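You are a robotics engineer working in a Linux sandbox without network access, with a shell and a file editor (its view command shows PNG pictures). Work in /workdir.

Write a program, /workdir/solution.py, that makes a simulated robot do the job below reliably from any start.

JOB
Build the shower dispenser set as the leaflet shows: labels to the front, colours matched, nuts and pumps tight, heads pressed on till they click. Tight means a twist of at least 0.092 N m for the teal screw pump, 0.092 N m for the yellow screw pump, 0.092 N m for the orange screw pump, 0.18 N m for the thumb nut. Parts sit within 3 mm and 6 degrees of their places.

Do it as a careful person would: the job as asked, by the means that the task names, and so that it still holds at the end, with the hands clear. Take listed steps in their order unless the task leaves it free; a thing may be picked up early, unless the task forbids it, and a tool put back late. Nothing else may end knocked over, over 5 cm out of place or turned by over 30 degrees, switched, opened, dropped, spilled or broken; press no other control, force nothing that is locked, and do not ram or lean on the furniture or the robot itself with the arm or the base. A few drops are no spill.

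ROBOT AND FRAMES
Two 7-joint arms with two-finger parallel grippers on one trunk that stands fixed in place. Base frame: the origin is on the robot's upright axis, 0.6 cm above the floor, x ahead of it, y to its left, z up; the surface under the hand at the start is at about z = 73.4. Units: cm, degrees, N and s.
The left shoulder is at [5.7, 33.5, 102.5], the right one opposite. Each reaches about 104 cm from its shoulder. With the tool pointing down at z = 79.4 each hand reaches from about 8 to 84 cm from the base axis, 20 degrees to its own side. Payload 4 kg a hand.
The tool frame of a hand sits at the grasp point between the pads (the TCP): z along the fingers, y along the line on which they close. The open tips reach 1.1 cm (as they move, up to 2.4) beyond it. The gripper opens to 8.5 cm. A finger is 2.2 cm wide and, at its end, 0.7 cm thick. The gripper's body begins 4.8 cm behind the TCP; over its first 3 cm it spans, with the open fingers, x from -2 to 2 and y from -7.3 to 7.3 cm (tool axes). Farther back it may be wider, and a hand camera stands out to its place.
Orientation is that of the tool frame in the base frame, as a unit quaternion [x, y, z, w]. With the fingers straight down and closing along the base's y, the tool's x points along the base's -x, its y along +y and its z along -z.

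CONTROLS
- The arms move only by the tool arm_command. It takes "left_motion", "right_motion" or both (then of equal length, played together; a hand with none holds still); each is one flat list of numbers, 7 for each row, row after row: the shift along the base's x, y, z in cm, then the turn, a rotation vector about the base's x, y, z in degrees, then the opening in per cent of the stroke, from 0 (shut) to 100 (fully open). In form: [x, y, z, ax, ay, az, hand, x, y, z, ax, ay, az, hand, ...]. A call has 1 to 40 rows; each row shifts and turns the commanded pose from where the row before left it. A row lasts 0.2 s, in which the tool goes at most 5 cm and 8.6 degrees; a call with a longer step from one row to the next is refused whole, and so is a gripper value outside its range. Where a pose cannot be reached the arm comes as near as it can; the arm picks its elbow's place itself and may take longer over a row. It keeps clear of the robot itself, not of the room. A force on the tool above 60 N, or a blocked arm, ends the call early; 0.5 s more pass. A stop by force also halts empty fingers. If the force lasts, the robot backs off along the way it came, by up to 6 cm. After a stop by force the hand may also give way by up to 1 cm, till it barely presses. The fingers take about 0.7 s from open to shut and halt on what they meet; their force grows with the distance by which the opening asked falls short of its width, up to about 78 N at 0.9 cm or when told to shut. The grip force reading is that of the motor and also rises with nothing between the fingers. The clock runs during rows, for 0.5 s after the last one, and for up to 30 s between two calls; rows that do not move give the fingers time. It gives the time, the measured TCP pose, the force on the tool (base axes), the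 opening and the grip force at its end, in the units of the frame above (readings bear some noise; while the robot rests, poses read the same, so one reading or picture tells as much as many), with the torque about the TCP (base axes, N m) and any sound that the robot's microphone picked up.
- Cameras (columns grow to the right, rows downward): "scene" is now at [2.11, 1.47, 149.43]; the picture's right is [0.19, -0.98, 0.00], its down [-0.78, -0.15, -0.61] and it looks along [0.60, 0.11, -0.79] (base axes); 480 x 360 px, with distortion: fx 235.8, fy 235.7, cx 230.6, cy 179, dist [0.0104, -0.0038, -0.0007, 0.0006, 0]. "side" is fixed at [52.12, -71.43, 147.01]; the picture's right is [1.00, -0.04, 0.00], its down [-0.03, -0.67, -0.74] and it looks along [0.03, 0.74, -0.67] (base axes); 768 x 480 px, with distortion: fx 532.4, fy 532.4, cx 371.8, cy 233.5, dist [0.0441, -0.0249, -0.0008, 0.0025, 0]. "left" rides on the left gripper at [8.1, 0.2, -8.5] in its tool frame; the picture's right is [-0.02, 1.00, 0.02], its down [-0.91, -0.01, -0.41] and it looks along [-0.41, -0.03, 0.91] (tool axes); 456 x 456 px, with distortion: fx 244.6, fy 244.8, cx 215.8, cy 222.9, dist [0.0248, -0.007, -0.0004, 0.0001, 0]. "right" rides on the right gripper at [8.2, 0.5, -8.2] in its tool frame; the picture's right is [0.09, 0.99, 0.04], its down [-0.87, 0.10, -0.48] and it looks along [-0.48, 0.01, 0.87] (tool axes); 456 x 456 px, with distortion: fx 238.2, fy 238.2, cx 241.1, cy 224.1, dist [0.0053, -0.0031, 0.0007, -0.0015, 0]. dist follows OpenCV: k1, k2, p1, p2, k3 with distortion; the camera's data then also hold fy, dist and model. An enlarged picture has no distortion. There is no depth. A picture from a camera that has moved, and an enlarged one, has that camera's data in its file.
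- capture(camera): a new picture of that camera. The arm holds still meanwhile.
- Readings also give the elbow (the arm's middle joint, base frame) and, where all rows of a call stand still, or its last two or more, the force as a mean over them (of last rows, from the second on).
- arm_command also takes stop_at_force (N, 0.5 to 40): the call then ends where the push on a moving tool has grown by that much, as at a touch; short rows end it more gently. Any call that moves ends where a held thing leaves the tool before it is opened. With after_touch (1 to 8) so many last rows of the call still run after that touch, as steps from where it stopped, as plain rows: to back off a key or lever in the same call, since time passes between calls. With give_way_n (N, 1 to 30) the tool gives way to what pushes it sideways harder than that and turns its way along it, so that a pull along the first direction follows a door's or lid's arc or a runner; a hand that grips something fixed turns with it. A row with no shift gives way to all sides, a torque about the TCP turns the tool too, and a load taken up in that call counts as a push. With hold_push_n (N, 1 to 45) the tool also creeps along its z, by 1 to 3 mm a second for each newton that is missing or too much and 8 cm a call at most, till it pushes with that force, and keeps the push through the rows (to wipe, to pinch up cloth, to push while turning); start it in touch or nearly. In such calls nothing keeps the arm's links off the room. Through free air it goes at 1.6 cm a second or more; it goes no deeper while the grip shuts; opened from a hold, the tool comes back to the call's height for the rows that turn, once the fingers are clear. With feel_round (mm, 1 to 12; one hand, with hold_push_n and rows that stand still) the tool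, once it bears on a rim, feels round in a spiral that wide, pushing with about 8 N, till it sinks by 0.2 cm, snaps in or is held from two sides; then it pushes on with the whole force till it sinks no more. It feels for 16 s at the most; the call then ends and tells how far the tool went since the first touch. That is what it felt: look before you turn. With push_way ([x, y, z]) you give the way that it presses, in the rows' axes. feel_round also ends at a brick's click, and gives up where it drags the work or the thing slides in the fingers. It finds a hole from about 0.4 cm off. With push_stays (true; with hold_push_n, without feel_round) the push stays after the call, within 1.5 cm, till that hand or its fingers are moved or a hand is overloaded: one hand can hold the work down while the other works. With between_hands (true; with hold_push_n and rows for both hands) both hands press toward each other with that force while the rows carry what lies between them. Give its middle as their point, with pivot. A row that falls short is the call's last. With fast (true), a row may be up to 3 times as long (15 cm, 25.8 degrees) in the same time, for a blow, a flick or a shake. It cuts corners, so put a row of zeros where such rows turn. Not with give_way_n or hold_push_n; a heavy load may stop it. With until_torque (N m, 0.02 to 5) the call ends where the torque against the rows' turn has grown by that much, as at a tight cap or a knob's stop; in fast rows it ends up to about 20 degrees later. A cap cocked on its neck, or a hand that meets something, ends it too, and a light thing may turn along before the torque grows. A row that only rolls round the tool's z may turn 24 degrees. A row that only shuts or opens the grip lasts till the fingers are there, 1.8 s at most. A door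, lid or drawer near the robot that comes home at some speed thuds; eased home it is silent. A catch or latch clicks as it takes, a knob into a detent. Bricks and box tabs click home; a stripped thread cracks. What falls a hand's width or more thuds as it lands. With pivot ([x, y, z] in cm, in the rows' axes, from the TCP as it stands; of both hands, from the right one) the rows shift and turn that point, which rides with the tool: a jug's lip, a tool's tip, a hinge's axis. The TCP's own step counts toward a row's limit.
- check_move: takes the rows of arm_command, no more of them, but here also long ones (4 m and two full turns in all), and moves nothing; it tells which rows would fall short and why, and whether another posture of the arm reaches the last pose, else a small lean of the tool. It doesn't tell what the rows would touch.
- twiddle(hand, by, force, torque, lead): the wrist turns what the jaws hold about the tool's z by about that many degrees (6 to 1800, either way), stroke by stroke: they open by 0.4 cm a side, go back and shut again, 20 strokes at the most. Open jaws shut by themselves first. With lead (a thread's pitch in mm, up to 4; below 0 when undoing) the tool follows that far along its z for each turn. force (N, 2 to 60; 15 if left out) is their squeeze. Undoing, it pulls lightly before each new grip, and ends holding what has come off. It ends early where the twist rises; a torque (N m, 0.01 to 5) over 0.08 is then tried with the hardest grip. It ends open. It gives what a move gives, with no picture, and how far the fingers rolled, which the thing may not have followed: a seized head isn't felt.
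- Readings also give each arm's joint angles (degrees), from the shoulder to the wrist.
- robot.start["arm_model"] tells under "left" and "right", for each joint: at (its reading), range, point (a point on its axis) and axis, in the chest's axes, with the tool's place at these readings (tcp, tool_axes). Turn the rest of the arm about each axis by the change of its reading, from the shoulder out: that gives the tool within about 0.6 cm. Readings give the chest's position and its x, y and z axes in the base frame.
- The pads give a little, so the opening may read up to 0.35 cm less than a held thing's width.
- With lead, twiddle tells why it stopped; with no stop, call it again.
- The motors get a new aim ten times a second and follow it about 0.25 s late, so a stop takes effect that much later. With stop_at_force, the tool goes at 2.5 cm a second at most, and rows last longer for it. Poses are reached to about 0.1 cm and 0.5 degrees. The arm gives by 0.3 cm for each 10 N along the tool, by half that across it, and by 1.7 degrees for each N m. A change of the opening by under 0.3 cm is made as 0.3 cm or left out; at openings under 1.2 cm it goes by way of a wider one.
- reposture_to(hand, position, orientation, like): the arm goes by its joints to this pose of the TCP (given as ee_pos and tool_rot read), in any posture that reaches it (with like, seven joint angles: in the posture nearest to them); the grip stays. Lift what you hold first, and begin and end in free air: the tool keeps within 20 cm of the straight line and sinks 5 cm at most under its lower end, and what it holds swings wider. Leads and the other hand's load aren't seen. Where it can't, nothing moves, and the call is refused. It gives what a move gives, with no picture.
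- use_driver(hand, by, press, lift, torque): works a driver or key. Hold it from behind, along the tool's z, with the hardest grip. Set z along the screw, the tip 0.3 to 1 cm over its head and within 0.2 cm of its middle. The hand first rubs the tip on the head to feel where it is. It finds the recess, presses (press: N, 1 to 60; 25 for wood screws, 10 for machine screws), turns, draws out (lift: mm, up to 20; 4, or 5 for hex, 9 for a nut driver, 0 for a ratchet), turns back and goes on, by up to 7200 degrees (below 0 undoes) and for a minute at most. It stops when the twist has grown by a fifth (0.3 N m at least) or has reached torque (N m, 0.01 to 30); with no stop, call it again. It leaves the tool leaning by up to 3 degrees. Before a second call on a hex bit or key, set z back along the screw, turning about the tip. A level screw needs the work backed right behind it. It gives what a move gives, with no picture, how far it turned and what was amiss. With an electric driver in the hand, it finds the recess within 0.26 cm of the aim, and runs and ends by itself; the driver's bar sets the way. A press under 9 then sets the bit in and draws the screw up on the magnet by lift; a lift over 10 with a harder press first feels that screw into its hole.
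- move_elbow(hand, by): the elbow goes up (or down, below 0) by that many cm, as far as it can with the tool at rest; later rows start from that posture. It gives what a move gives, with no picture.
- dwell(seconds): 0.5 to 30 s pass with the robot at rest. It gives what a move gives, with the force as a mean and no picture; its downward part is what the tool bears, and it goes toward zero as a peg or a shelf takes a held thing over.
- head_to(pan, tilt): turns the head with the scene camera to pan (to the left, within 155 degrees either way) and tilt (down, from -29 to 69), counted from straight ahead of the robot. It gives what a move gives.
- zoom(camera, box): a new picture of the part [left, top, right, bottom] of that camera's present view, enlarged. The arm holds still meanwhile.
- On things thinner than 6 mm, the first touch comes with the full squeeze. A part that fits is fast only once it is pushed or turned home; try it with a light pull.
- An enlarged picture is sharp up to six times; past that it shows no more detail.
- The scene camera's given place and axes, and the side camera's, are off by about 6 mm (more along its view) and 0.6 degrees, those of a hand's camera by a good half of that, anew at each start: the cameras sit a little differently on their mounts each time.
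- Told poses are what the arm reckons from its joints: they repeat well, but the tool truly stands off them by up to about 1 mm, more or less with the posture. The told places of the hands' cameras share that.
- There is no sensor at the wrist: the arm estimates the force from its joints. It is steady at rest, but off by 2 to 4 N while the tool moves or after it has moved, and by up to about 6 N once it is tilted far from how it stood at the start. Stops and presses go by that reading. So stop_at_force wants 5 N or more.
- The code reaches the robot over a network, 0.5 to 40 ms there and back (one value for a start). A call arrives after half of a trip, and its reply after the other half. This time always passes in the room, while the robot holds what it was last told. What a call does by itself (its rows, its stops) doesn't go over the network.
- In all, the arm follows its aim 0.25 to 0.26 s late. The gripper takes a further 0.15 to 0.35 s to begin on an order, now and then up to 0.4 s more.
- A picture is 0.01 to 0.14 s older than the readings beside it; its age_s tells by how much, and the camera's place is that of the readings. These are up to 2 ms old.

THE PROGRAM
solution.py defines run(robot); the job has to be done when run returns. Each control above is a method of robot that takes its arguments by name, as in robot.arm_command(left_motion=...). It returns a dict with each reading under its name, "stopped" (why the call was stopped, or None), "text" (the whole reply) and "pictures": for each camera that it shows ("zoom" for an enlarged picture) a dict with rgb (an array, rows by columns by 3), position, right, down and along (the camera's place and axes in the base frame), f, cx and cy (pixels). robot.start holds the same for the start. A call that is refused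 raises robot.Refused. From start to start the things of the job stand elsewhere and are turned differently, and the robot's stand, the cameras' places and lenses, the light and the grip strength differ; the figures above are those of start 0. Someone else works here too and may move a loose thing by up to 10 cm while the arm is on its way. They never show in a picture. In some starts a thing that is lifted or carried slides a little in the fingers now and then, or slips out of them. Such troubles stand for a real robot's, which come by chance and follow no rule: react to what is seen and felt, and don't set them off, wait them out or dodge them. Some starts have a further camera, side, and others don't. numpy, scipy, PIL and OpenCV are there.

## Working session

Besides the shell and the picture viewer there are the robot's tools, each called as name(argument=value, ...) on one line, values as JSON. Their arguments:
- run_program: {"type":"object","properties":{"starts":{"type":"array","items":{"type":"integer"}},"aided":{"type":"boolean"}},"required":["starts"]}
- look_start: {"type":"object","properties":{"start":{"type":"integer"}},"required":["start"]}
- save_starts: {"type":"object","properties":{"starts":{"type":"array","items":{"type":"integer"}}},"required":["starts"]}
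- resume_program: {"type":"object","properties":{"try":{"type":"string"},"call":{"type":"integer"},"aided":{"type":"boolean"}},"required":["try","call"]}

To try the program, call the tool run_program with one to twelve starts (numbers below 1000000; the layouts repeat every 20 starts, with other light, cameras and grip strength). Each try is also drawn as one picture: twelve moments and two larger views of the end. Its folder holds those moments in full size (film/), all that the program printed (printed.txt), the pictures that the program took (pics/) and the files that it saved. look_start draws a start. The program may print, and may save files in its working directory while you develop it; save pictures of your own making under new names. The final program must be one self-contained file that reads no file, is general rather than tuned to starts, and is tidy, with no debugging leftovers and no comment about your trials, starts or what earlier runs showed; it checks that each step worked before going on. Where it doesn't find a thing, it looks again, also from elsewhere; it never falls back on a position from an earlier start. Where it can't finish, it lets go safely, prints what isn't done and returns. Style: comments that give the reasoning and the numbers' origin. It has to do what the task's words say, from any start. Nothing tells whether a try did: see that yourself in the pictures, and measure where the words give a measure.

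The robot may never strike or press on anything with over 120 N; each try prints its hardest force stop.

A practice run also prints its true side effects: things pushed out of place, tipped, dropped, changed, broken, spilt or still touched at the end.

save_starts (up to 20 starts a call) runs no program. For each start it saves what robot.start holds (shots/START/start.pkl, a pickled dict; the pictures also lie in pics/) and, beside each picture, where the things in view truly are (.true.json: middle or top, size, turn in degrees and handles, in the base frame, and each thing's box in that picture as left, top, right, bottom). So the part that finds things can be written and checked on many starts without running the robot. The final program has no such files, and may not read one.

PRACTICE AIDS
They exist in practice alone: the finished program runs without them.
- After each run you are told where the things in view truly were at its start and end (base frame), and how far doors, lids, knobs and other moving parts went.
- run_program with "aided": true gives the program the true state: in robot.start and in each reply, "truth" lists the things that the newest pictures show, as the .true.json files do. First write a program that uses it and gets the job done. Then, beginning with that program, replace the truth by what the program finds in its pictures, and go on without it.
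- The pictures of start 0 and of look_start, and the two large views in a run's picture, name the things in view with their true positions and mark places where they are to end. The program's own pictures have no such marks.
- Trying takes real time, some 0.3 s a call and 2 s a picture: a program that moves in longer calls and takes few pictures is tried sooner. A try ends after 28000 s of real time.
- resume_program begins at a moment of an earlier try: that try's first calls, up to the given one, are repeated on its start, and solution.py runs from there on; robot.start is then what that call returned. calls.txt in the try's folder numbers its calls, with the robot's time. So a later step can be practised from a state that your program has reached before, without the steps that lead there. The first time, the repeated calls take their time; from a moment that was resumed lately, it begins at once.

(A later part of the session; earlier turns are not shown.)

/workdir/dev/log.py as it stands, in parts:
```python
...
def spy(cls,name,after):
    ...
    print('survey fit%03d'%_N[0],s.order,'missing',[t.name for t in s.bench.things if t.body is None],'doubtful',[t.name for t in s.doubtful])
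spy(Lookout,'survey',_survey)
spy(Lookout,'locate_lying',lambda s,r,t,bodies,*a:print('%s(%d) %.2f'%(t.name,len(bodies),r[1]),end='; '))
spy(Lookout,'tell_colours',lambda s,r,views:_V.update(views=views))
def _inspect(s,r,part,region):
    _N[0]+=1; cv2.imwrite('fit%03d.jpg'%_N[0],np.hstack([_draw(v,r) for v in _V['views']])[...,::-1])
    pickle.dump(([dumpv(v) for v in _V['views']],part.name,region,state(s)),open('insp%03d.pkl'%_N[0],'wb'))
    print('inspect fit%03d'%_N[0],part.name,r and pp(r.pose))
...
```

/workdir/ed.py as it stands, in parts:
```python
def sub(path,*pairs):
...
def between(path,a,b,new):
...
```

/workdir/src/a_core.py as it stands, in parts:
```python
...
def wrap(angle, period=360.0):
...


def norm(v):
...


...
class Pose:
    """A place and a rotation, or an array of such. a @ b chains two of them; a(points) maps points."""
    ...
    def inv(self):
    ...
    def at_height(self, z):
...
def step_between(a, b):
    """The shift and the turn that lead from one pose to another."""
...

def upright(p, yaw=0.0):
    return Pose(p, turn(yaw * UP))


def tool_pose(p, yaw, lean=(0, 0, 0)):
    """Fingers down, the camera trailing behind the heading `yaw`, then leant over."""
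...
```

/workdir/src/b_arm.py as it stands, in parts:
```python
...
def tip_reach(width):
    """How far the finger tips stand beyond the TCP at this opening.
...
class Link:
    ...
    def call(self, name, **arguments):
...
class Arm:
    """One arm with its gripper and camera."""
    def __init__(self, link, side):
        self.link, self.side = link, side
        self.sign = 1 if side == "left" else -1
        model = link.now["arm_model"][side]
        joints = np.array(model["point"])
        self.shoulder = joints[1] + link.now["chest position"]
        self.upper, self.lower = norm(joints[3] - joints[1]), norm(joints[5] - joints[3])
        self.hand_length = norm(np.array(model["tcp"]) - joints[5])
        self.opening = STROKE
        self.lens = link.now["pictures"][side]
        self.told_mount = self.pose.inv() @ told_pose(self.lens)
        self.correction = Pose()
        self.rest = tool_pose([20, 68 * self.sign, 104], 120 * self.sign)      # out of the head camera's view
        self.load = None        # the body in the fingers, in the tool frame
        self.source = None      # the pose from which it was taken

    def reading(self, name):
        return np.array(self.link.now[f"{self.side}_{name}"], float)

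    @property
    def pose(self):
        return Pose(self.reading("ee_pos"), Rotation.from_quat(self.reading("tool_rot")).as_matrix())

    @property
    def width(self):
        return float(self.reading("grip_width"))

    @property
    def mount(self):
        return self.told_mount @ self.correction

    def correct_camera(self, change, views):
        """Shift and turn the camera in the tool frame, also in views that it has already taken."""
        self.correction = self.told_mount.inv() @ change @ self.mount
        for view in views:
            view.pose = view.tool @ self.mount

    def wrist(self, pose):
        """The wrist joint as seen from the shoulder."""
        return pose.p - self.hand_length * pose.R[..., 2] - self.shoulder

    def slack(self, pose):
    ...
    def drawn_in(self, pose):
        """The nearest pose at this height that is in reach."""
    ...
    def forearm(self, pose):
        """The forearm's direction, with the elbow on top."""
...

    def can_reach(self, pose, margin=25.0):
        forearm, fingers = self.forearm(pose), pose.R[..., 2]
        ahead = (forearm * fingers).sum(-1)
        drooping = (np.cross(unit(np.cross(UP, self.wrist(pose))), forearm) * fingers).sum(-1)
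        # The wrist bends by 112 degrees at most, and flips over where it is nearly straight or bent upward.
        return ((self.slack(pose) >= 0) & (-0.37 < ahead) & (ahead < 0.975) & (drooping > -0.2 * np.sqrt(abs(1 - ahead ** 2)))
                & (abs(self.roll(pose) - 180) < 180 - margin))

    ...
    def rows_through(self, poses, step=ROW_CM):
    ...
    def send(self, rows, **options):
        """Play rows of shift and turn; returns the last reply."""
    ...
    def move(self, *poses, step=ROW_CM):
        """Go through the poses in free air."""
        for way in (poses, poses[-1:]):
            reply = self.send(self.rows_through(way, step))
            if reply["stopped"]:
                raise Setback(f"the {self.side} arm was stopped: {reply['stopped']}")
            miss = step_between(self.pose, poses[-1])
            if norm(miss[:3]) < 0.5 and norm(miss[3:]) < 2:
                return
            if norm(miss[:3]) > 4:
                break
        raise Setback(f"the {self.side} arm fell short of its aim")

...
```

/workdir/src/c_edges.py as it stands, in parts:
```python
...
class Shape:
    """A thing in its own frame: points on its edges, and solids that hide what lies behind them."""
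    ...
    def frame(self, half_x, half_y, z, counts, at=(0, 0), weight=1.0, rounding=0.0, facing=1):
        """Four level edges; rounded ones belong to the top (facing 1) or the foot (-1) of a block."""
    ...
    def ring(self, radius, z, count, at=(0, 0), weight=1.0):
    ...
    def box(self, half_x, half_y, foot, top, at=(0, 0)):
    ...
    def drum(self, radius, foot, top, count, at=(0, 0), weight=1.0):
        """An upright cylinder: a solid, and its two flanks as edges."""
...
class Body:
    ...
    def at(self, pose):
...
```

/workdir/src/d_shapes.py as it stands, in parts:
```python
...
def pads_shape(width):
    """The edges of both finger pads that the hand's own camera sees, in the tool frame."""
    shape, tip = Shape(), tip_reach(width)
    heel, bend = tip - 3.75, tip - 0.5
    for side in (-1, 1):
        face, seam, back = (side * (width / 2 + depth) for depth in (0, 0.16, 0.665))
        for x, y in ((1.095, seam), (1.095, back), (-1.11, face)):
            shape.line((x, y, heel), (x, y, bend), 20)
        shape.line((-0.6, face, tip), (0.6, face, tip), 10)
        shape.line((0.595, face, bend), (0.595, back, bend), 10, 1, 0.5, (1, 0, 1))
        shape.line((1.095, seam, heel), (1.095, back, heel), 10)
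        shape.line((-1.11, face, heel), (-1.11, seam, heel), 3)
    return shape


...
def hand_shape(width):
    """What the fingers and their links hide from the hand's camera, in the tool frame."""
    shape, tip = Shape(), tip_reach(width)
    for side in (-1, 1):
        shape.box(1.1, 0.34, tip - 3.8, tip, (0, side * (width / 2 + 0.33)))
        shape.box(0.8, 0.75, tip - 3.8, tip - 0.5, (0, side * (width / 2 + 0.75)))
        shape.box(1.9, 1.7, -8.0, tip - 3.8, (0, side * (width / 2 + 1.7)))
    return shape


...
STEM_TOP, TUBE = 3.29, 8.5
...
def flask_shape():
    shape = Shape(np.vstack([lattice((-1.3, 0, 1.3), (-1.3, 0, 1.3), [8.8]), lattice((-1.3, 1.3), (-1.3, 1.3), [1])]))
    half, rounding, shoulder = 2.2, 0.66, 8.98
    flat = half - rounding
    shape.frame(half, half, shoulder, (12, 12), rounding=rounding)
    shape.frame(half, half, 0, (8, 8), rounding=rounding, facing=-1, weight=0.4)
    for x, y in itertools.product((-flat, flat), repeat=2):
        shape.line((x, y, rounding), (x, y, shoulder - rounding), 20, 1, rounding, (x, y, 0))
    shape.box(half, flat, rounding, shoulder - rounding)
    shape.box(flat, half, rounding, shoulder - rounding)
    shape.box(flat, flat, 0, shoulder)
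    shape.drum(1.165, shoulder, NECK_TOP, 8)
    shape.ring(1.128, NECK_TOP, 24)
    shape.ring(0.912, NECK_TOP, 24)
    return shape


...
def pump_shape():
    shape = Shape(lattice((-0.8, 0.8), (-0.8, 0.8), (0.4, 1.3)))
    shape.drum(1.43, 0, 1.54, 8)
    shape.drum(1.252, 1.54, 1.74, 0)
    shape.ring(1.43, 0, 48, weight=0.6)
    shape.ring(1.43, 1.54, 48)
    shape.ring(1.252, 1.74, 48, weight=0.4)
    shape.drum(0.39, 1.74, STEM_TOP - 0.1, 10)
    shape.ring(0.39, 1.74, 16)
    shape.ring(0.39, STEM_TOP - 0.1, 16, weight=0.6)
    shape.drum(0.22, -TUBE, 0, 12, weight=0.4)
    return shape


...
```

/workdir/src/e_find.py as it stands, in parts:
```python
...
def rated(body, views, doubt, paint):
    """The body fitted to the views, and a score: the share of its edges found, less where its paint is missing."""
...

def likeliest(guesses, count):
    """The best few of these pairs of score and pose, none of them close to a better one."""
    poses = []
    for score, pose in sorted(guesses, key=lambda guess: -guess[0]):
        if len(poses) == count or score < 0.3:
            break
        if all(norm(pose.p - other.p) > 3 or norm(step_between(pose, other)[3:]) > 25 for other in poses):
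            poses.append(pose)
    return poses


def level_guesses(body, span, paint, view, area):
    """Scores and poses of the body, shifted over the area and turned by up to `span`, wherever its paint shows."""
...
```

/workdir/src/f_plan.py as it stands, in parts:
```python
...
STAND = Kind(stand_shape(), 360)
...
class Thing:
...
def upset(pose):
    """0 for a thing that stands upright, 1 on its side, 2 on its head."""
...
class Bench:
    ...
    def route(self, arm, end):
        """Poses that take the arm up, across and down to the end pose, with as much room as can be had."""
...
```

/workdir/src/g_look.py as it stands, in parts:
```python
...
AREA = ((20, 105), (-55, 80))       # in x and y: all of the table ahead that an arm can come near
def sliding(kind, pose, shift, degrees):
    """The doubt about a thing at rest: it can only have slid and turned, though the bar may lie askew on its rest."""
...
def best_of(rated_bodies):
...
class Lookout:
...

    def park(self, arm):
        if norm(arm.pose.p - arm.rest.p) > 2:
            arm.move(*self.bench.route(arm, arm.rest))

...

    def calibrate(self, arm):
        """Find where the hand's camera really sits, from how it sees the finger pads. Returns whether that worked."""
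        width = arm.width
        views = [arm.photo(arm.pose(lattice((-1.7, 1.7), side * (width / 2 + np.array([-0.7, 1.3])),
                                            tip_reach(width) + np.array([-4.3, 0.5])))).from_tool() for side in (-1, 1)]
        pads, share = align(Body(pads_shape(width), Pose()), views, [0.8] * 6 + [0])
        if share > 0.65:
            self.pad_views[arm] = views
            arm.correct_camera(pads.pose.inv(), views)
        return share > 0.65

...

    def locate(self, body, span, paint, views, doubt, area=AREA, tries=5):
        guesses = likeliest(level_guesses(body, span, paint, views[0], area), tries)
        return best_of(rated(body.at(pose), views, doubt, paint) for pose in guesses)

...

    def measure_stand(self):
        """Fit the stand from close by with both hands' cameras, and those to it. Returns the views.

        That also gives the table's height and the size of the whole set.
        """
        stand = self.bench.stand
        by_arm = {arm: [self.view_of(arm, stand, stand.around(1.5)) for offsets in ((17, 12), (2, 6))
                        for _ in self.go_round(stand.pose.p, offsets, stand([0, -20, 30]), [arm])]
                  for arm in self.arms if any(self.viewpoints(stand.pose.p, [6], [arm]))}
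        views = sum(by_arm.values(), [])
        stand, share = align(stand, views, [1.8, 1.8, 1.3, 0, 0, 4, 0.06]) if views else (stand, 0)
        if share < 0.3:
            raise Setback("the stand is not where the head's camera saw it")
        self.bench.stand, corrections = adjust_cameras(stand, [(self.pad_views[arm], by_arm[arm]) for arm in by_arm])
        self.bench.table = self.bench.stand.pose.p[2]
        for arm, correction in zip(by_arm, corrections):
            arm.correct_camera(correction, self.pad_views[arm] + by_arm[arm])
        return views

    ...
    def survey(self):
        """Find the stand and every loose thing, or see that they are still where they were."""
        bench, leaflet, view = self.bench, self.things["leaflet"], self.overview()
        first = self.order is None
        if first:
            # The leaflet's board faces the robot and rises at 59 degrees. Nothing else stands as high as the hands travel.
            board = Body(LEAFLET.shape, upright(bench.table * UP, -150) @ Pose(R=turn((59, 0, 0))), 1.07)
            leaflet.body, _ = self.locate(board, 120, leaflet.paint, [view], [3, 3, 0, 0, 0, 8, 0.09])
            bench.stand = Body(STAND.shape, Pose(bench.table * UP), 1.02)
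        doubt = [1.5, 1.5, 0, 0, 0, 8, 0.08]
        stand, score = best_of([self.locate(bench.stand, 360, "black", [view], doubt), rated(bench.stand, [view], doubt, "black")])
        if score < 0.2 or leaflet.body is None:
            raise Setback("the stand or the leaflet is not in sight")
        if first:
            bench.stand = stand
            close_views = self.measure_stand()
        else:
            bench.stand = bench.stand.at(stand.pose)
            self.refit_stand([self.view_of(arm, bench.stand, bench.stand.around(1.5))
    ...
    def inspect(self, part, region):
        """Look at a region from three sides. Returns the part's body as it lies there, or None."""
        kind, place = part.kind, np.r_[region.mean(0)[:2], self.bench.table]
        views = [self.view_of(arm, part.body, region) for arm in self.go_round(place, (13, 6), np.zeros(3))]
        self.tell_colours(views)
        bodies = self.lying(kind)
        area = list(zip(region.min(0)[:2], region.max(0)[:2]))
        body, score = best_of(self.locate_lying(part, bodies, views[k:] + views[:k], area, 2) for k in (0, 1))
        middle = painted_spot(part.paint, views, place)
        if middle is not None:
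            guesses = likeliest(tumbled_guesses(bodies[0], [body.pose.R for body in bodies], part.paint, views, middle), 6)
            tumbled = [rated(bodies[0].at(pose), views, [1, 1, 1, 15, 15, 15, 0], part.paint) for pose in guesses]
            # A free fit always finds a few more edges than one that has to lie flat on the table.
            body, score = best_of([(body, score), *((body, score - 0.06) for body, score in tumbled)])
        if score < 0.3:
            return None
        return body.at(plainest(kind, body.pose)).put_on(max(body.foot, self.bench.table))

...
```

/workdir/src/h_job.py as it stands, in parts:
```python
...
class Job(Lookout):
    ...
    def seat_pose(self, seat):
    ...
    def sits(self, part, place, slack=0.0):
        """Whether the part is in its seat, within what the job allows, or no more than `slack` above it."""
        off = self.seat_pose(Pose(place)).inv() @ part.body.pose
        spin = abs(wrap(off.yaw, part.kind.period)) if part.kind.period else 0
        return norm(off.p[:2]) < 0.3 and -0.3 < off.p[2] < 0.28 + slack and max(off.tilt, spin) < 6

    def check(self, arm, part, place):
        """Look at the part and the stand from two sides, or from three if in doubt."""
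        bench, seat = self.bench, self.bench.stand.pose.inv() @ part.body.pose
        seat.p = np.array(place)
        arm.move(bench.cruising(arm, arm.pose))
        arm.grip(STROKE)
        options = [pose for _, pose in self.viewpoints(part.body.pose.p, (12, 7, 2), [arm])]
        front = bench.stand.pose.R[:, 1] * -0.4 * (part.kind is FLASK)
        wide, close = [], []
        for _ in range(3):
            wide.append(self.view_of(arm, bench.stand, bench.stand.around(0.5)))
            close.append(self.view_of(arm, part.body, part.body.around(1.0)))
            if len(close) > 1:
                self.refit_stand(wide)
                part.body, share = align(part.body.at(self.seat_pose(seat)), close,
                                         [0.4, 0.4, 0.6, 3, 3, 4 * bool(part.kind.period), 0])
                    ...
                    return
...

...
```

```bash
cd /workdir && python - <<'E'
from ed import *
sub('src/b_arm.py','''            reply = self.send(self.rows_through(way, step))
''','''            # The arm overshoots by up to 0.3 cm, and a picture taken at once would still show that.
            reply = self.send(self.rows_through(way, step) + [np.zeros(6)] * 2)
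''','''tool_pose([20, 68 * self.sign, 104], 120 * self.sign)      # out of the head camera's view''','''tool_pose([44, 62 * self.sign, 104], 180 * self.sign)      # where it hides nothing from the head's camera''',
'''    def can_reach(self''','''    @property
    def wound_up(self):
        """Whether the posture has drifted far from the one with the elbow on top, on which all plans count."""
        angles, pose = self.reading("joint angles"), self.pose
        elbow = self.shoulder + self.wrist(pose) - self.lower * self.forearm(pose)
        return abs(angles[[0, 2, 4]]).max() > 100 or norm(self.reading("elbow") - elbow) > 18

    def unwind(self, height):
        """Rise to this height, and take the plain posture in front of the shoulder."""
        self.send(self.rows_through([self.drawn_in(self.pose.at_height(height))]))
        plain = tool_pose([45, 25 * self.sign, height], 180)
        self.link.call("reposture_to", hand=self.side, position=plain.p.tolist(),
                       orientation=Rotation.from_matrix(plain.R).as_quat().tolist(), like=[10, 20, 0, 80, 0, 80, 0])

    def can_reach(self''')
sub('src/b_arm.py','180 * self.sign)      # where','180)      # where')
between('src/g_look.py','    def park(self','    def calibrate(','''    def cruise(self, arm, pose):
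        if arm.load is None and arm.wound_up:
            arm.unwind(self.bench.table + 37)       # it may sink by 5 cm, and the leaflet is 28 cm high
        arm.move(*self.bench.route(arm, pose))

    def park(self, arm):
        if norm(arm.pose.p - arm.rest.p) > 2:
            self.cruise(arm, arm.rest)

    def travel(self, arm, pose):
        for other in self.arms:
            if other is not arm:
                self.park(other)
        self.cruise(arm, pose)

''')
sub('src/d_shapes.py','''    shape, tip = Shape(), tip_reach(width)
    for side in (-1, 1):
        shape.box(1.1''','''    shape, tip = Shape(), tip_reach(width)
    shape.box(3.7, 4.2, -31.0, -7.5)
    for side in (-1, 1):
        shape.box(1.1''','"""What the fingers and their links hide from the hand\'s camera, in the tool frame."""','"""What the gripper hides from its camera, in the tool frame."""',
'''    shape.drum(0.22, -TUBE, 0, 12, weight=0.4)
''','''    shape.drum(0.22, -TUBE, 0, 12, weight=0.4)
    shape.ring(0.22, -TUBE, 4, weight=0.4)
''','half, rounding, shoulder = 2.2,','half, rounding, shoulder = 2.21,')
sub('src/a_core.py','''def upright(p''','''def angle_between(a, b, period):
    """How far two poses of a thing are turned apart, if it looks the same every `period` degrees (0: it is round)."""
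    off = a.inv() @ b
    return max(off.tilt, abs(wrap(off.yaw, period)) if period else 0)


def upright(p''')
sub('src/e_find.py','def likeliest(guesses, count):','def likeliest(guesses, count, period):','norm(step_between(pose, other)[3:]) > 25','angle_between(pose, other, period) > 25')
between('src/g_look.py','    def locate(self','    def measure_stand(','''    def locate(self, thing, body, span, views, doubt, area=AREA, tries=5):
        guesses = likeliest(level_guesses(body, span, thing.paint, views[0], area), tries, thing.kind.period)
        return best_of(rated(body.at(pose), views, doubt, thing.paint) for pose in guesses)

    def locate_lying(self, thing, bodies, views, area=AREA, tries=5):
        return best_of(self.locate(thing, body, 360 if upset(body.pose) == 1 else thing.kind.period, views,
                                   sliding(thing.kind, body.pose, 1.3, 12), area, tries) for body in bodies)

''')
sub('src/g_look.py','self.locate(board, 120, leaflet.paint, [view],','self.locate(leaflet, board, 120, [view],',
'''best_of([self.locate(bench.stand, 360, "black", [view], doubt), rated(bench.stand, [view], doubt, "black")])''',
'''best_of([self.locate(Thing("stand", STAND, "black"), bench.stand, 360, [view], doubt),
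                                rated(bench.stand, [view], doubt, "black")])''',
'part.paint, views, middle), 6)','part.paint, views, middle), 6, kind.period)')
between('src/h_job.py','        off = self.seat_pose(Pose(place)).inv()','    def check(','''        seat, pose = self.seat_pose(Pose(place)), part.body.pose
        off = pose.p - seat.p
        return norm(off[:2]) < 0.3 and -0.3 < off[2] < 0.28 + slack and angle_between(seat, pose, part.kind.period) < 6

''')
sub('dev/log.py',"spy(Lookout,'survey',_survey)\n","spy(Lookout,'survey',_survey)\n_unw=Arm.unwind\ndef _u(s,h):\n    a=s.reading('joint angles'); _unw(s,h); print('UNWIND',s.side,a,s.reading('joint angles'))\nArm.unwind=_u\n")
E
./mk x1
```

```text
(no output)
```

run_program(starts=[1,2,32,6])

```text
start 1: the program ran to its end; ended at 1225 s after 749 calls; force stops 0; side effects: none; picture: runs/021_start1/film.png
truly, at the start (base frame, cm): dispenser stand middle [49.0, 5.4, 79.3], turned 8.0 degrees; shampoo refill flask middle [30.9, 37.6, 78.9], turned -152.0 degrees; conditioner refill flask middle [28.2, 5.9, 78.9], turned 53.0 degrees; shower gel refill flask middle [70.6, 42.3, 78.9], turned 24.0 degrees; lock bar middle [40.3, 41.0, 74.3], turned -59.0 degrees; drip dish middle [41.2, 20.6, 73.9], turned -179.0 degrees; bamboo drip grid middle [31.0, -12.9, 73.9], turned 88.0 degrees; thumb nut middle [45.8, -15.7, 73.8], turned -103.0 degrees; thumb nut middle [38.4, -24.3, 73.8], turned 107.0 degrees; teal screw pump middle [59.2, -28.8, 80.9], turned -79.0 degrees; yellow screw pump middle [56.8, -22.7, 80.9], turned -179.0 degrees; orange screw pump middle [54.4, -16.7, 80.9], turned -104.0 degrees; teal pump head middle [48.0, -24.6, 74.2], turned -125.0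 degrees; yellow pump head middle [39.7, -6.9, 74.2], turned -70.0 degrees; orange pump head middle [37.1, -15.9, 74.2], turned 52.0 degrees; pump rack middle [56.8, -22.7, 78.4], turned -68.0 degrees
truly, at the end (base frame, cm): dispenser stand middle [49.1, 5.6, 79.3], turned 8.0 degrees; shampoo refill flask middle [42.3, 7.7, 79.9], turned 7.0 degrees; conditioner refill flask middle [48.7, 8.5, 79.9], turned 7.0 degrees; shower gel refill flask middle [55.2, 9.3, 79.9], turned 7.0 degrees; lock bar middle [48.8, 8.4, 84.0], turned 8.0 degrees; drip dish middle [49.5, 2.5, 74.9], turned -172.0 degrees; bamboo drip grid middle [49.5, 2.6, 75.4], turned 8.0 degrees; thumb nut middle [60.3, 10.0, 84.8], turned -48.0 degrees; thumb nut middle [37.2, 7.0, 84.8], turned 155.0 degrees; teal screw pump middle [42.3, 7.7, 81.5], turned 117.0 degrees; yellow screw pump middle [48.7, 8.5, 81.5], turned -74.0 degrees; orange screw pump middle [55.2, 9.3, 81.5], turned -28.0 degrees; teal pump head middle [42.4, 6.5, 87.8], turned 8.0 degrees; yellow pump head middle [48.9, 7.3, 87.8], turned 8.0 degrees; orange pump head middle [55.4, 8.2, 87.8], turned 8.0 degrees; lock bar rest middle [41.0, 40.9, 73.9], turned -97.0 degrees
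DONE [] 1561s

start 2: the program ran to its end; ended at 1320 s after 779 calls; force stops 0; side effects: none; picture: runs/021_start2/film.png
truly, at the start (base frame, cm): dispenser stand middle [54.9, 2.4, 80.1], turned 82.0 degrees; shampoo refill flask middle [72.8, 27.1, 79.7], turned -34.0 degrees; conditioner refill flask middle [71.6, 43.1, 79.7], turned -1.0 degrees; shower gel refill flask middle [41.0, 42.8, 79.7], turned -102.0 degrees; lock bar middle [34.1, 21.9, 76.1], turned 86.0 degrees; drip dish middle [38.9, -3.2, 75.0], turned -104.0 degrees; bamboo drip grid middle [43.7, 25.0, 75.0], turned 108.0 degrees; thumb nut middle [37.0, -17.8, 74.9], turned -96.0 degrees; thumb nut middle [35.6, -26.0, 74.9], turned -122.0 degrees; teal screw pump middle [60.6, -20.1, 81.6], turned 39.0 degrees; yellow screw pump middle [65.2, -31.6, 81.6], turned 5.0 degrees; orange screw pump middle [62.9, -25.8, 81.6], turned 146.0 degrees; teal pump head middle [51.3, -32.6, 75.3], turned -56.0 degrees; yellow pump head middle [50.5, -15.6, 75.3], turned -42.0 degrees; orange pump head middle [51.0, -22.5, 75.3], turned -117.0 degrees; lock bar rest middle [34.5, 21.4, 75.1], turned 98.0 degrees
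truly, at the end (base frame, cm): dispenser stand middle [54.9, 2.3, 80.1], turned 82.0 degrees; shampoo refill flask middle [51.2, -3.4, 80.7], turned 80.0 degrees; conditioner refill flask middle [52.1, 2.7, 80.7], turned 81.0 degrees; shower gel refill flask middle [53.1, 8.9, 80.7], turned 81.0 degrees; lock bar middle [52.1, 2.7, 84.5], turned 81.0 degrees; drip dish middle [57.9, 1.9, 76.0], turned 82.0 degrees; bamboo drip grid middle [57.8, 1.9, 76.4], turned 81.0 degrees; thumb nut middle [53.7, 13.6, 85.3], turned -61.0 degrees; thumb nut middle [50.5, -8.1, 85.3], turned -88.0 degrees; teal screw pump middle [51.2, -3.4, 82.2], turned -42.0 degrees; yellow screw pump middle [52.1, 2.7, 82.2], turned -105.0 degrees; orange screw pump middle [53.1, 8.9, 82.2], turned 61.0 degrees; teal pump head middle [52.3, -3.5, 88.2], turned 81.0 degrees; yellow pump head middle [53.2, 2.6, 88.2], turned 82.0 degrees; orange pump head middle [54.2, 8.7, 88.2], turned 81.0 degrees
DONE ['drip dish: it slipped out of the fingers', 'drip dish: it is no longer where it was'] 1628s

start 32: the program ran to its end; ended at 1223 s after 727 calls; force stops 0; side effects: none; picture: runs/021_start32/film.png
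truly, at the start (base frame, cm): dispenser stand middle [61.6, 7.6, 80.1], turned -93.0 degrees; shampoo refill flask middle [56.3, 48.4, 79.8], turned 157.0 degrees; conditioner refill flask middle [67.7, 29.6, 79.8], turned 5.0 degrees; shower gel refill flask middle [41.3, 20.1, 79.8], turned -172.0 degrees; lock bar middle [48.2, 39.5, 76.2], turned 108.0 degrees; drip dish middle [43.8, 5.6, 75.2], turned -123.0 degrees; bamboo drip grid middle [38.3, -17.5, 75.2], turned 97.0 degrees; thumb nut middle [45.0, -13.4, 75.1], turned -105.0 degrees; thumb nut middle [56.1, -20.7, 75.1], turned 162.0 degrees; teal screw pump middle [68.3, -20.0, 81.6], turned 52.0 degrees; yellow screw pump middle [69.6, -14.2, 81.6], turned -88.0 degrees; orange screw pump middle [67.0, -25.9, 81.6], turned 90.0 degrees; teal pump head middle [44.0, -9.1, 75.5], turned -61.0 degrees; yellow pump head middle [54.6, -25.3, 75.5], turned -93.0 degrees; orange pump head middle [45.6, -23.8, 75.5], turned 142.0 degrees; pump rack middle [68.3, -20.0, 79.3], turned -103.0 degrees
truly, at the end (base frame, cm): dispenser stand middle [61.6, 7.7, 80.1], turned -93.0 degrees; shampoo refill flask middle [64.6, 13.5, 80.7], turned -94.0 degrees; conditioner refill flask middle [64.2, 7.5, 80.7], turned -94.0 degrees; shower gel refill flask middle [63.9, 1.6, 80.7], turned -94.0 degrees; lock bar middle [64.2, 7.6, 84.4], turned -93.0 degrees; drip dish middle [58.7, 7.9, 76.2], turned 87.0 degrees; bamboo drip grid middle [58.7, 7.9, 76.5], turned 87.0 degrees; thumb nut middle [63.7, -3.1, 85.2], turned 159.0 degrees; thumb nut middle [64.9, 18.2, 85.2], turned 36.0 degrees; teal screw pump middle [64.6, 13.5, 82.2], turned 95.0 degrees; yellow screw pump middle [64.2, 7.5, 82.2], turned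 -104.0 degrees; orange screw pump middle [63.9, 1.6, 82.2], turned 103.0 degrees; teal pump head middle [63.5, 13.6, 87.9], turned -93.0 degrees; yellow pump head middle [63.2, 7.6, 87.9], turned -94.0 degrees; orange pump head middle [62.8, 1.7, 87.9], turned -93.0 degrees; lock bar rest middle [48.6, 39.6, 75.3], turned -86.0 degrees
DONE [] 1463s

start 6: the program ran to its end; ended at 1639 s after 851 calls; force stops 0; side effects: none; picture: runs/021_start6/film.png
truly, at the start (base frame, cm): dispenser stand middle [48.2, 9.2, 79.6], turned -91.0 degrees; shampoo refill flask middle [62.4, 47.1, 79.3], turned 63.0 degrees; conditioner refill flask middle [63.9, 13.9, 79.3], turned 169.0 degrees; shower gel refill flask middle [56.7, 28.7, 79.3], turned 43.0 degrees; lock bar middle [46.0, 45.8, 74.8], turned -63.0 degrees; drip dish middle [32.2, 24.7, 74.4], turned 70.0 degrees; bamboo drip grid middle [29.5, -6.5, 74.4], turned 76.0 degrees; thumb nut middle [37.5, -4.8, 74.3], turned -99.0 degrees; thumb nut middle [37.9, -15.4, 74.3], turned -92.0 degrees; teal screw pump middle [57.5, -24.3, 81.2], turned -46.0 degrees; yellow screw pump middle [58.6, -11.6, 81.2], turned -32.0 degrees; orange screw pump middle [58.1, -18.0, 81.2], turned 59.0 degrees; teal pump head middle [43.3, -29.0, 74.6], turned -140.0 degrees; yellow pump head middle [49.9, -9.9, 74.6], turned -109.0 degrees; orange pump head middle [47.6, -18.0, 74.6], turned -49.0 degrees; pump rack middle [58.1, -18.0, 78.8], turned -95.0 degrees
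truly, at the end (base frame, cm): dispenser stand middle [48.2, 9.3, 79.6], turned -91.0 degrees; shampoo refill flask middle [51.2, 15.6, 80.3], turned -92.0 degrees; conditioner refill flask middle [51.1, 9.3, 80.3], turned -92.0 degrees; shower gel refill flask middle [51.0, 2.9, 80.3], turned -92.0 degrees; lock bar middle [51.0, 9.2, 84.2], turned -91.0 degrees; drip dish middle [45.1, 9.3, 75.4], turned -91.0 degrees; bamboo drip grid middle [45.2, 9.3, 75.8], turned 89.0 degrees; thumb nut middle [50.9, -2.1, 85.0], turned -105.0 degrees; thumb nut middle [51.2, 20.6, 85.0], turned -83.0 degrees; teal screw pump middle [51.2, 15.6, 81.8], turned 134.0 degrees; yellow screw pump middle [51.1, 9.3, 81.8], turned -2.0 degrees; orange screw pump middle [51.0, 2.9, 81.8], turned 59.0 degrees; teal pump head middle [61.0, -25.7, 75.2], turned 168.0 degrees; yellow pump head middle [49.9, -9.9, 74.6], turned -109.0 degrees; orange pump head middle [47.8, -17.5, 74.6], turned -72.0 degrees; pump rack middle [58.1, -18.0, 78.8], turned -95.0 degrees
FAILED Setback('the teal head could not be fitted') ['teal head: it slipped out of the fingers', 'teal head: it is nowhere to be seen', 'teal head: neither arm can take it there', 'teal head: neither arm can take it there', 'teal head: neither arm can take it there', 'teal head: neither arm can take it there', 'teal head: neither arm can take it there']
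```

```bash
cd /workdir && ls && wc -l src/*.py dev/*.py && cat mk && cat src/a_core.py src/b_arm.py
```

```text
dev
ed.py
env.py
lg
mk
mont.py
pics
runs
shots
solution.py
src
start0
t10.py
t11.py
t12.py
t13.py
t14.py
t15.py
t2.py
t3.py
t4.py
t5.py
t6.py
t7.py
t8.py
t9.py
tt.py
   131 src/a_core.py
   285 src/b_arm.py
   353 src/c_edges.py
   218 src/d_shapes.py
   101 src/e_find.py
   267 src/f_plan.py
   318 src/g_look.py
   311 src/h_job.py
     9 dev/aid.py
    50 dev/ba.py
    27 dev/base0.py
    19 dev/cap1.py
    49 dev/cap2.py
    22 dev/cap3.py
     8 dev/common.py
    90 dev/dims.py
   112 dev/log.py
     2 dev/x1.py
    15 dev/x2.py
    10 dev/x3.py
  2397 total
#!/bin/sh
cd /workdir; if [ -z "$1" ]; then cat src/*.py > solution.py; else cat src/*.py dev/common.py dev/aid.py dev/log.py dev/$1.py > solution.py; fi; python -c "import solution"
import copy
import dataclasses
import functools
import itertools

import cv2
import numpy as np
from scipy import ndimage
from scipy.spatial.transform import Rotation

UP = np.array([0.0, 0.0, 1.0])
FINGERS_DOWN = np.diag([-1.0, 1.0, -1.0])


class Setback(Exception):
    """A step did not work out; it may be tried again."""


class Slip(Setback):
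    """What the hand carried has fallen, from this place."""

    def __init__(self, message, place):
        super().__init__(message)
        self.place = place


# ---------------------------------------------------------------- geometry

def wrap(angle, period=360.0):
    return (angle + period / 2) % period - period / 2


def norm(v):
    return np.linalg.norm(v, axis=-1)


def unit(v):
    return v / np.maximum(norm(v), 1e-9)[..., None]


def bearing(v):
    return np.degrees(np.arctan2(v[..., 1], v[..., 0]))


def heading(angle):
    return np.array([np.cos(np.radians(angle)), np.sin(np.radians(angle)), 0.0])


def turn(vector):
    """Matrix of a rotation vector in degrees."""
    return cv2.Rodrigues(np.radians(np.asarray(vector, float)))[0]


def turn_of(matrix):
    return Rotation.from_matrix(matrix).as_rotvec(degrees=True)


def lean_of(axis):
    """The level rotation vector that takes the upright into this direction."""
    about = np.cross(UP, axis)
    return unit(about) * np.degrees(np.arctan2(norm(about), axis[2]))


class Pose:
    """A place and a rotation, or an array of such. a @ b chains two of them; a(points) maps points."""

    def __init__(self, p=(0, 0, 0), R=None):
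        self.p = np.array(p, float)
        self.R = np.eye(3) if R is None else np.array(R, float)

    def __matmul__(self, other):
        return Pose((self.R @ other.p[..., None])[..., 0] + self.p, self.R @ other.R)

    def __getitem__(self, index):
        return Pose(self.p[index], self.R[index])

    def __call__(self, points):
        return np.asarray(points, float) @ self.R.T + self.p

    def inv(self):
        return Pose(-self.R.T @ self.p, self.R.T)

    def moved(self, shift):
        return Pose(self.p + shift, self.R)

    def raised(self, by):
        return self.moved(np.multiply.outer(by, UP))

    def at_height(self, z):
        return self.raised(z - self.p[2])

    def turned(self, vector, about=None):
        about = self.p if about is None else about
        return Pose(about + turn(vector) @ (self.p - about), turn(vector) @ self.R)

    @property
    def yaw(self):
        return bearing(self.R[:, 0])

    @property
    def tilt(self):
        return np.degrees(np.arccos(np.clip(self.R[..., 2, 2], -1, 1)))


def stacked(poses):
    return Pose([pose.p for pose in poses], [pose.R for pose in poses])


def step_between(a, b):
    """The shift and the turn that lead from one pose to another."""
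    return np.r_[b.p - a.p, turn_of(b.R @ a.R.T)]


def angle_between(a, b, period):
    """How far two poses of a thing are turned apart, if it looks the same every `period` degrees (0: it is round)."""
    off = a.inv() @ b
    return max(off.tilt, abs(wrap(off.yaw, period)) if period else 0)


def upright(p, yaw=0.0):
    return Pose(p, turn(yaw * UP))


def tool_pose(p, yaw, lean=(0, 0, 0)):
    """Fingers down, the camera trailing behind the heading `yaw`, then leant over."""
    return Pose(p, turn(lean) @ turn(yaw * UP) @ FINGERS_DOWN)


def yaw_and_lean(pose):
    lean = lean_of(-pose.R[:, 2])
    return bearing(-(turn(-lean) @ pose.R)[:, 0]), lean


# ---------------------------------------------------------------- arms

STROKE = 8.5
ROW_CM, ROW_DEG, ROLL_DEG = 4.8, 8.3, 22.0      # just under the limits of a row


def tip_reach(width):
    """How far the finger tips stand beyond the TCP at this opening.

    Each finger rides on a 5.75 cm link; this gives the stated 1.1 cm open and 2.4 cm shut.
    """
    return np.sqrt(5.75 ** 2 - (width / 2 - 0.57) ** 2) - 3.3


class Link:
    """Passes calls to the robot and keeps its newest readings."""

    def __init__(self, robot):
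        self.robot = robot
        self.now = dict(robot.start)

    def call(self, name, **arguments):
        try:
            reply = getattr(self.robot, name)(**arguments)
        except self.robot.Refused as refusal:
            raise Setback(f"{name} was refused: {refusal}") from None
        self.now.update(reply)
        return reply


class Arm:
    """One arm with its gripper and camera."""

    def __init__(self, link, side):
        self.link, self.side = link, side
        self.sign = 1 if side == "left" else -1
        model = link.now["arm_model"][side]
        joints = np.array(model["point"])
        self.shoulder = joints[1] + link.now["chest position"]
        self.upper, self.lower = norm(joints[3] - joints[1]), norm(joints[5] - joints[3])
        self.hand_length = norm(np.array(model["tcp"]) - joints[5])
        self.opening = STROKE
        self.lens = link.now["pictures"][side]
        self.told_mount = self.pose.inv() @ told_pose(self.lens)
        self.correction = Pose()
        self.rest = tool_pose([44, 62 * self.sign, 104], 180)      # where it hides nothing from the head's camera
        self.load = None        # the body in the fingers, in the tool frame
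        self.source = None      # the pose from which it was taken

    def reading(self, name):
        return np.array(self.link.now[f"{self.side}_{name}"], float)

    @property
    def pose(self):
        return Pose(self.reading("ee_pos"), Rotation.from_quat(self.reading("tool_rot")).as_matrix())

    @property
    def width(self):
        return float(self.reading("grip_width"))

    @property
    def mount(self):
        return self.told_mount @ self.correction

    def correct_camera(self, change, views):
        """Shift and turn the camera in the tool frame, also in views that it has already taken."""
        self.correction = self.told_mount.inv() @ change @ self.mount
        for view in views:
            view.pose = view.tool @ self.mount

    def wrist(self, pose):
        """The wrist joint as seen from the shoulder."""
        return pose.p - self.hand_length * pose.R[..., 2] - self.shoulder

    def slack(self, pose):
        """Centimetres by which the pose lies inside the arm's reach."""
        wrist = self.wrist(pose)
        # A nearly straight elbow tracks badly, and so does a wrist close over the shoulder.
        return np.min([self.upper + self.lower - 1.0 - norm(wrist), norm(wrist[..., :2]) - 16.0, norm(wrist) - 26.0], 0)

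    def drawn_in(self, pose):
        """The nearest pose at this height that is in reach."""
        inward = -heading(bearing(self.wrist(pose))) * np.sign(norm(self.wrist(pose)[:2]) - 40)
        return next((pose.moved(by * inward) for by in range(40) if self.slack(pose.moved(by * inward)) > 0), pose)

    def forearm(self, pose):
        """The forearm's direction, with the elbow on top."""
        wrist = self.wrist(pose)
        along, span = unit(wrist), norm(wrist)[..., None]
        cosine = np.clip((span ** 2 + self.lower ** 2 - self.upper ** 2) / (2 * span * self.lower), -1, 1)
        return cosine * along - np.sqrt(1 - cosine ** 2) * unit(UP - along[..., 2:] * along)

    def roll(self, pose):
        """Where the last joint would stand in its range (0 to 360).

        Its two stops meet where the camera points back along the forearm.
        """
        return bearing(-(self.forearm(pose)[..., None] * pose.R).sum(-2)) % 360

    @property
    def roll_now(self):
        return 180 - self.sign * self.reading("joint angles")[6]

    @property
    def wound_up(self):
        """Whether the posture has drifted far from the one with the elbow on top, on which all plans count."""
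        angles, pose = self.reading("joint angles"), self.pose
        elbow = self.shoulder + self.wrist(pose) - self.lower * self.forearm(pose)
        return abs(angles[[0, 2, 4]]).max() > 100 or norm(self.reading("elbow") - elbow) > 18

    def unwind(self, height):
        """Rise to this height, and take the plain posture in front of the shoulder."""
        self.send(self.rows_through([self.drawn_in(self.pose.at_height(height))]))
        plain = tool_pose([45, 25 * self.sign, height], 180)
        self.link.call("reposture_to", hand=self.side, position=plain.p.tolist(),
                       orientation=Rotation.from_matrix(plain.R).as_quat().tolist(), like=[10, 20, 0, 80, 0, 80, 0])

    def can_reach(self, pose, margin=25.0):
        forearm, fingers = self.forearm(pose), pose.R[..., 2]
        ahead = (forearm * fingers).sum(-1)
        drooping = (np.cross(unit(np.cross(UP, self.wrist(pose))), forearm) * fingers).sum(-1)
        # The wrist bends by 112 degrees at most, and flips over where it is nearly straight or bent upward.
        return ((self.slack(pose) >= 0) & (-0.37 < ahead) & (ahead < 0.975) & (drooping > -0.2 * np.sqrt(abs(1 - ahead ** 2)))
                & (abs(self.roll(pose) - 180) < 180 - margin))

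    def legs(self, poses, step=ROW_CM):
        """Straight legs through the poses, cut into rows; each turns the way that the wrist's stops allow."""
        here, roll = self.pose, self.roll_now
        for there in poses:
            (yaw, lean), (end_yaw, end_lean) = yaw_and_lean(here), yaw_and_lean(there)

            def leg(spin):
                count = int(max(norm(there.p - here.p) / step, (abs(spin) + norm(end_lean - lean)) / ROW_DEG)) + 1
                return [tool_pose(here.p + t * (there.p - here.p), yaw + t * spin, lean + t * (end_lean - lean))
                        for t in np.linspace(0, 1, count + 1)]

            short = leg(wrap(end_yaw - yaw))
            rolled = wrap(np.diff(self.roll(stacked(short)))).sum()
            extra = 360 * round((self.roll(there) - roll - rolled) / 360) if abs(rolled) > 12 else 0
            yield leg(wrap(end_yaw - yaw) + extra) if extra else short
            here, roll = there, roll + rolled + extra

    def rows_through(self, poses, step=ROW_CM):
        rows = []
        for leg in self.legs(poses, step):
            # The arm follows a quarter second late: a still row keeps it from cutting the corner.
            rows += [np.zeros(6)] + [step_between(a, b) for a, b in zip(leg, leg[1:])]
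        return rows[1:]

    def send(self, rows, **options):
        """Play rows of shift and turn; returns the last reply."""
        percent = float(np.clip(100 * self.opening / STROKE, 0, 100))
        for first in range(0, len(rows), 40):
            flat = [float(x) for row in rows[first:first + 40] for x in (*row, percent)]
            reply = self.link.call("arm_command", **{f"{self.side}_motion": flat}, **options)
            if self.load is not None and (self.width < 0.08 or "left the tool" in (reply["stopped"] or "")):
                self.load = None
                raise Slip("it slipped out of the fingers", self.pose.p)
            if reply["stopped"]:
                break
        return reply

    def move(self, *poses, step=ROW_CM):
        """Go through the poses in free air."""
        for way in (poses, poses[-1:]):
            # The arm overshoots by up to 0.3 cm, and a picture taken at once would still show that.
            reply = self.send(self.rows_through(way, step) + [np.zeros(6)] * 2)
            if reply["stopped"]:
                raise Setback(f"the {self.side} arm was stopped: {reply['stopped']}")
            miss = step_between(self.pose, poses[-1])
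            if norm(miss[:3]) < 0.5 and norm(miss[3:]) < 2:
                return
            if norm(miss[:3]) > 4:
                break
        raise Setback(f"the {self.side} arm fell short of its aim")

    def feel_to(self, pose, step=0.3, force=7.0):
        """Go slowly to the pose, but stop at a touch. Returns whether the way was free."""
        step = max(step, norm(pose.p - self.pose.p) / 39)
        return not self.send(self.rows_through([pose], step), stop_at_force=force)["stopped"]

    def settle(self, pose, within=0.04, tries=4):
        """Nudge the tool onto the pose: the joints stick, and a move ends about 0.1 cm off."""
        for _ in range(tries):
            miss = step_between(self.pose, pose)
            if norm(miss[:2]) < within and abs(miss[2]) < 2 * within and norm(miss[3:]) < 10 * within:
                return
            self.send([miss * 0.8])

    def swivel(self, axis, angle, rise=0.0, pace=ROLL_DEG, **options):
        """Turn about the upright line through a point, rising meanwhile. Returns the angle turned."""
        start = self.pose
        yaw, lean = yaw_and_lean(start)
        count = int(abs(angle) / (pace if norm(lean) < 1 else ROW_DEG)) + 1
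        path = [start.turned(t * angle * UP, axis).raised(t * rise) for t in np.linspace(0, 1, count + 1)]
        self.send([step_between(a, b) for a, b in zip(path, path[1:])], **options)
        return angle / 2 + wrap(yaw_and_lean(self.pose)[0] - yaw - angle / 2)

    def grip(self, width):
        self.opening = float(np.clip(width, 0, STROKE))
        return self.send([np.zeros(6)])

    def photo(self, points=None):
        """A picture of the hand camera, enlarged so that these points fill it."""
        size = np.array(self.lens["rgb"].shape[1::-1]) - 1.0
        low, high = np.zeros(2), size
        if points is not None:
            seen = (self.pose @ self.mount).inv()(points)
            pixels = seen[:, :2] / np.maximum(seen[:, 2:], 1.0) * self.lens["f"] + [self.lens["cx"], self.lens["cy"]]
            low, high = np.clip(pixels.min(0), 0, size), np.clip(pixels.max(0), 0, size)
        half = size / 2 * np.clip(((high - low) / size).max(), 1 / 6, 0.98)     # sharp up to six times
        picture = enlarge(self.link, self.side, np.clip((low + high) / 2, half, size - half), half)
        told = told_pose(picture)
        return View(picture, told @ self.correction, told @ self.told_mount.inv(), self.width)


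# ---------------------------------------------------------------- pictures

def told_pose(picture):
    axes = np.array([picture["right"], picture["down"], picture["along"]]).T
    return Pose(picture["position"], Rotation.from_matrix(axes).as_matrix())


def enlarge(link, camera, middle, half):
    """Enlarged pictures have no distortion, so even a whole view is taken as one."""
    box = [float(x) for x in (*(middle - half), *(middle + half))]
    return link.call("zoom", camera=camera, box=box)["pictures"]["zoom"]


class View:
    """A picture with its camera and, for a hand camera, the tool's pose and opening."""

    def __init__(self, picture, pose, tool=None, width=None):
        self.rgb, self.f = picture["rgb"], picture["f"]
        self.centre = np.array([picture["cx"], picture["cy"]])
        self.pose, self.tool, self.width = pose, tool, width
        self.screens = []       # bodies that may hide what is looked for
        self.edges = Edges(self.rgb)
        self.paints = None

    def behind(self, screens):
        view = copy.copy(self)
        view.screens = screens
        return view

    def from_tool(self):
        """The same picture with the tool frame as its world."""
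        view = self.behind([body.at(self.tool.inv() @ body.pose) for body in self.screens])
        view.pose, view.tool = self.tool.inv() @ self.pose, Pose()
        return view

    def project(self, points):
        seen = (points - self.pose.p) @ self.pose.R
        return seen[..., :2] / np.maximum(seen[..., 2:], 0.5) * self.f + self.centre

    def on_level(self, pixels, z):
        """Where the rays through these pixels meet the height z."""
        flat = (np.asarray(pixels, float) - self.centre) / self.f
        rays = np.concatenate([flat, np.ones_like(flat[..., :1])], -1) @ self.pose.R.T
        return self.pose.p + rays * ((z - self.pose.p[2]) / np.minimum(rays[..., 2:], -0.05))

    def shows(self, points, swell=0.05):
        """Which points lie in the picture and behind no screen."""
        pixels = self.project(points)
        shown = ((pixels > 3) & (pixels < np.array(self.rgb.shape[1::-1]) - 4)).all(-1)
        for screen in self.screens:
            shown[shown] = ~screen.hides(points[shown], self.pose.p, swell)
        return shown


def mosaic(views):
    """Join enlarged pictures taken from one place into one."""
    f = min(view.f for view in views)
    corners = np.vstack([(np.array([[0, 0], view.rgb.shape[1::-1]]) - view.centre) * f / view.f for view in views])
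    centre, size = -corners.min(0), tuple(np.ptp(corners, axis=0).astype(int))
    total = 0
    for view in views:
        rows, columns = (np.minimum(np.arange(n), np.arange(n)[::-1]) + 1e-4 for n in view.rgb.shape[:2])
        weighted = np.dstack([view.rgb, np.ones(view.rgb.shape[:2])]) * np.outer(rows, columns)[..., None]
        warp = np.column_stack([np.eye(2) * f / view.f, centre - view.centre * f / view.f])
        total = total + cv2.warpAffine(weighted, warp, size, borderMode=cv2.BORDER_REPLICATE)
    rgb = np.round(total[..., :3] / total[..., 3:]).astype(np.uint8)
    return View({"rgb": rgb, "f": f, "cx": centre[0], "cy": centre[1]}, views[0].pose)
```

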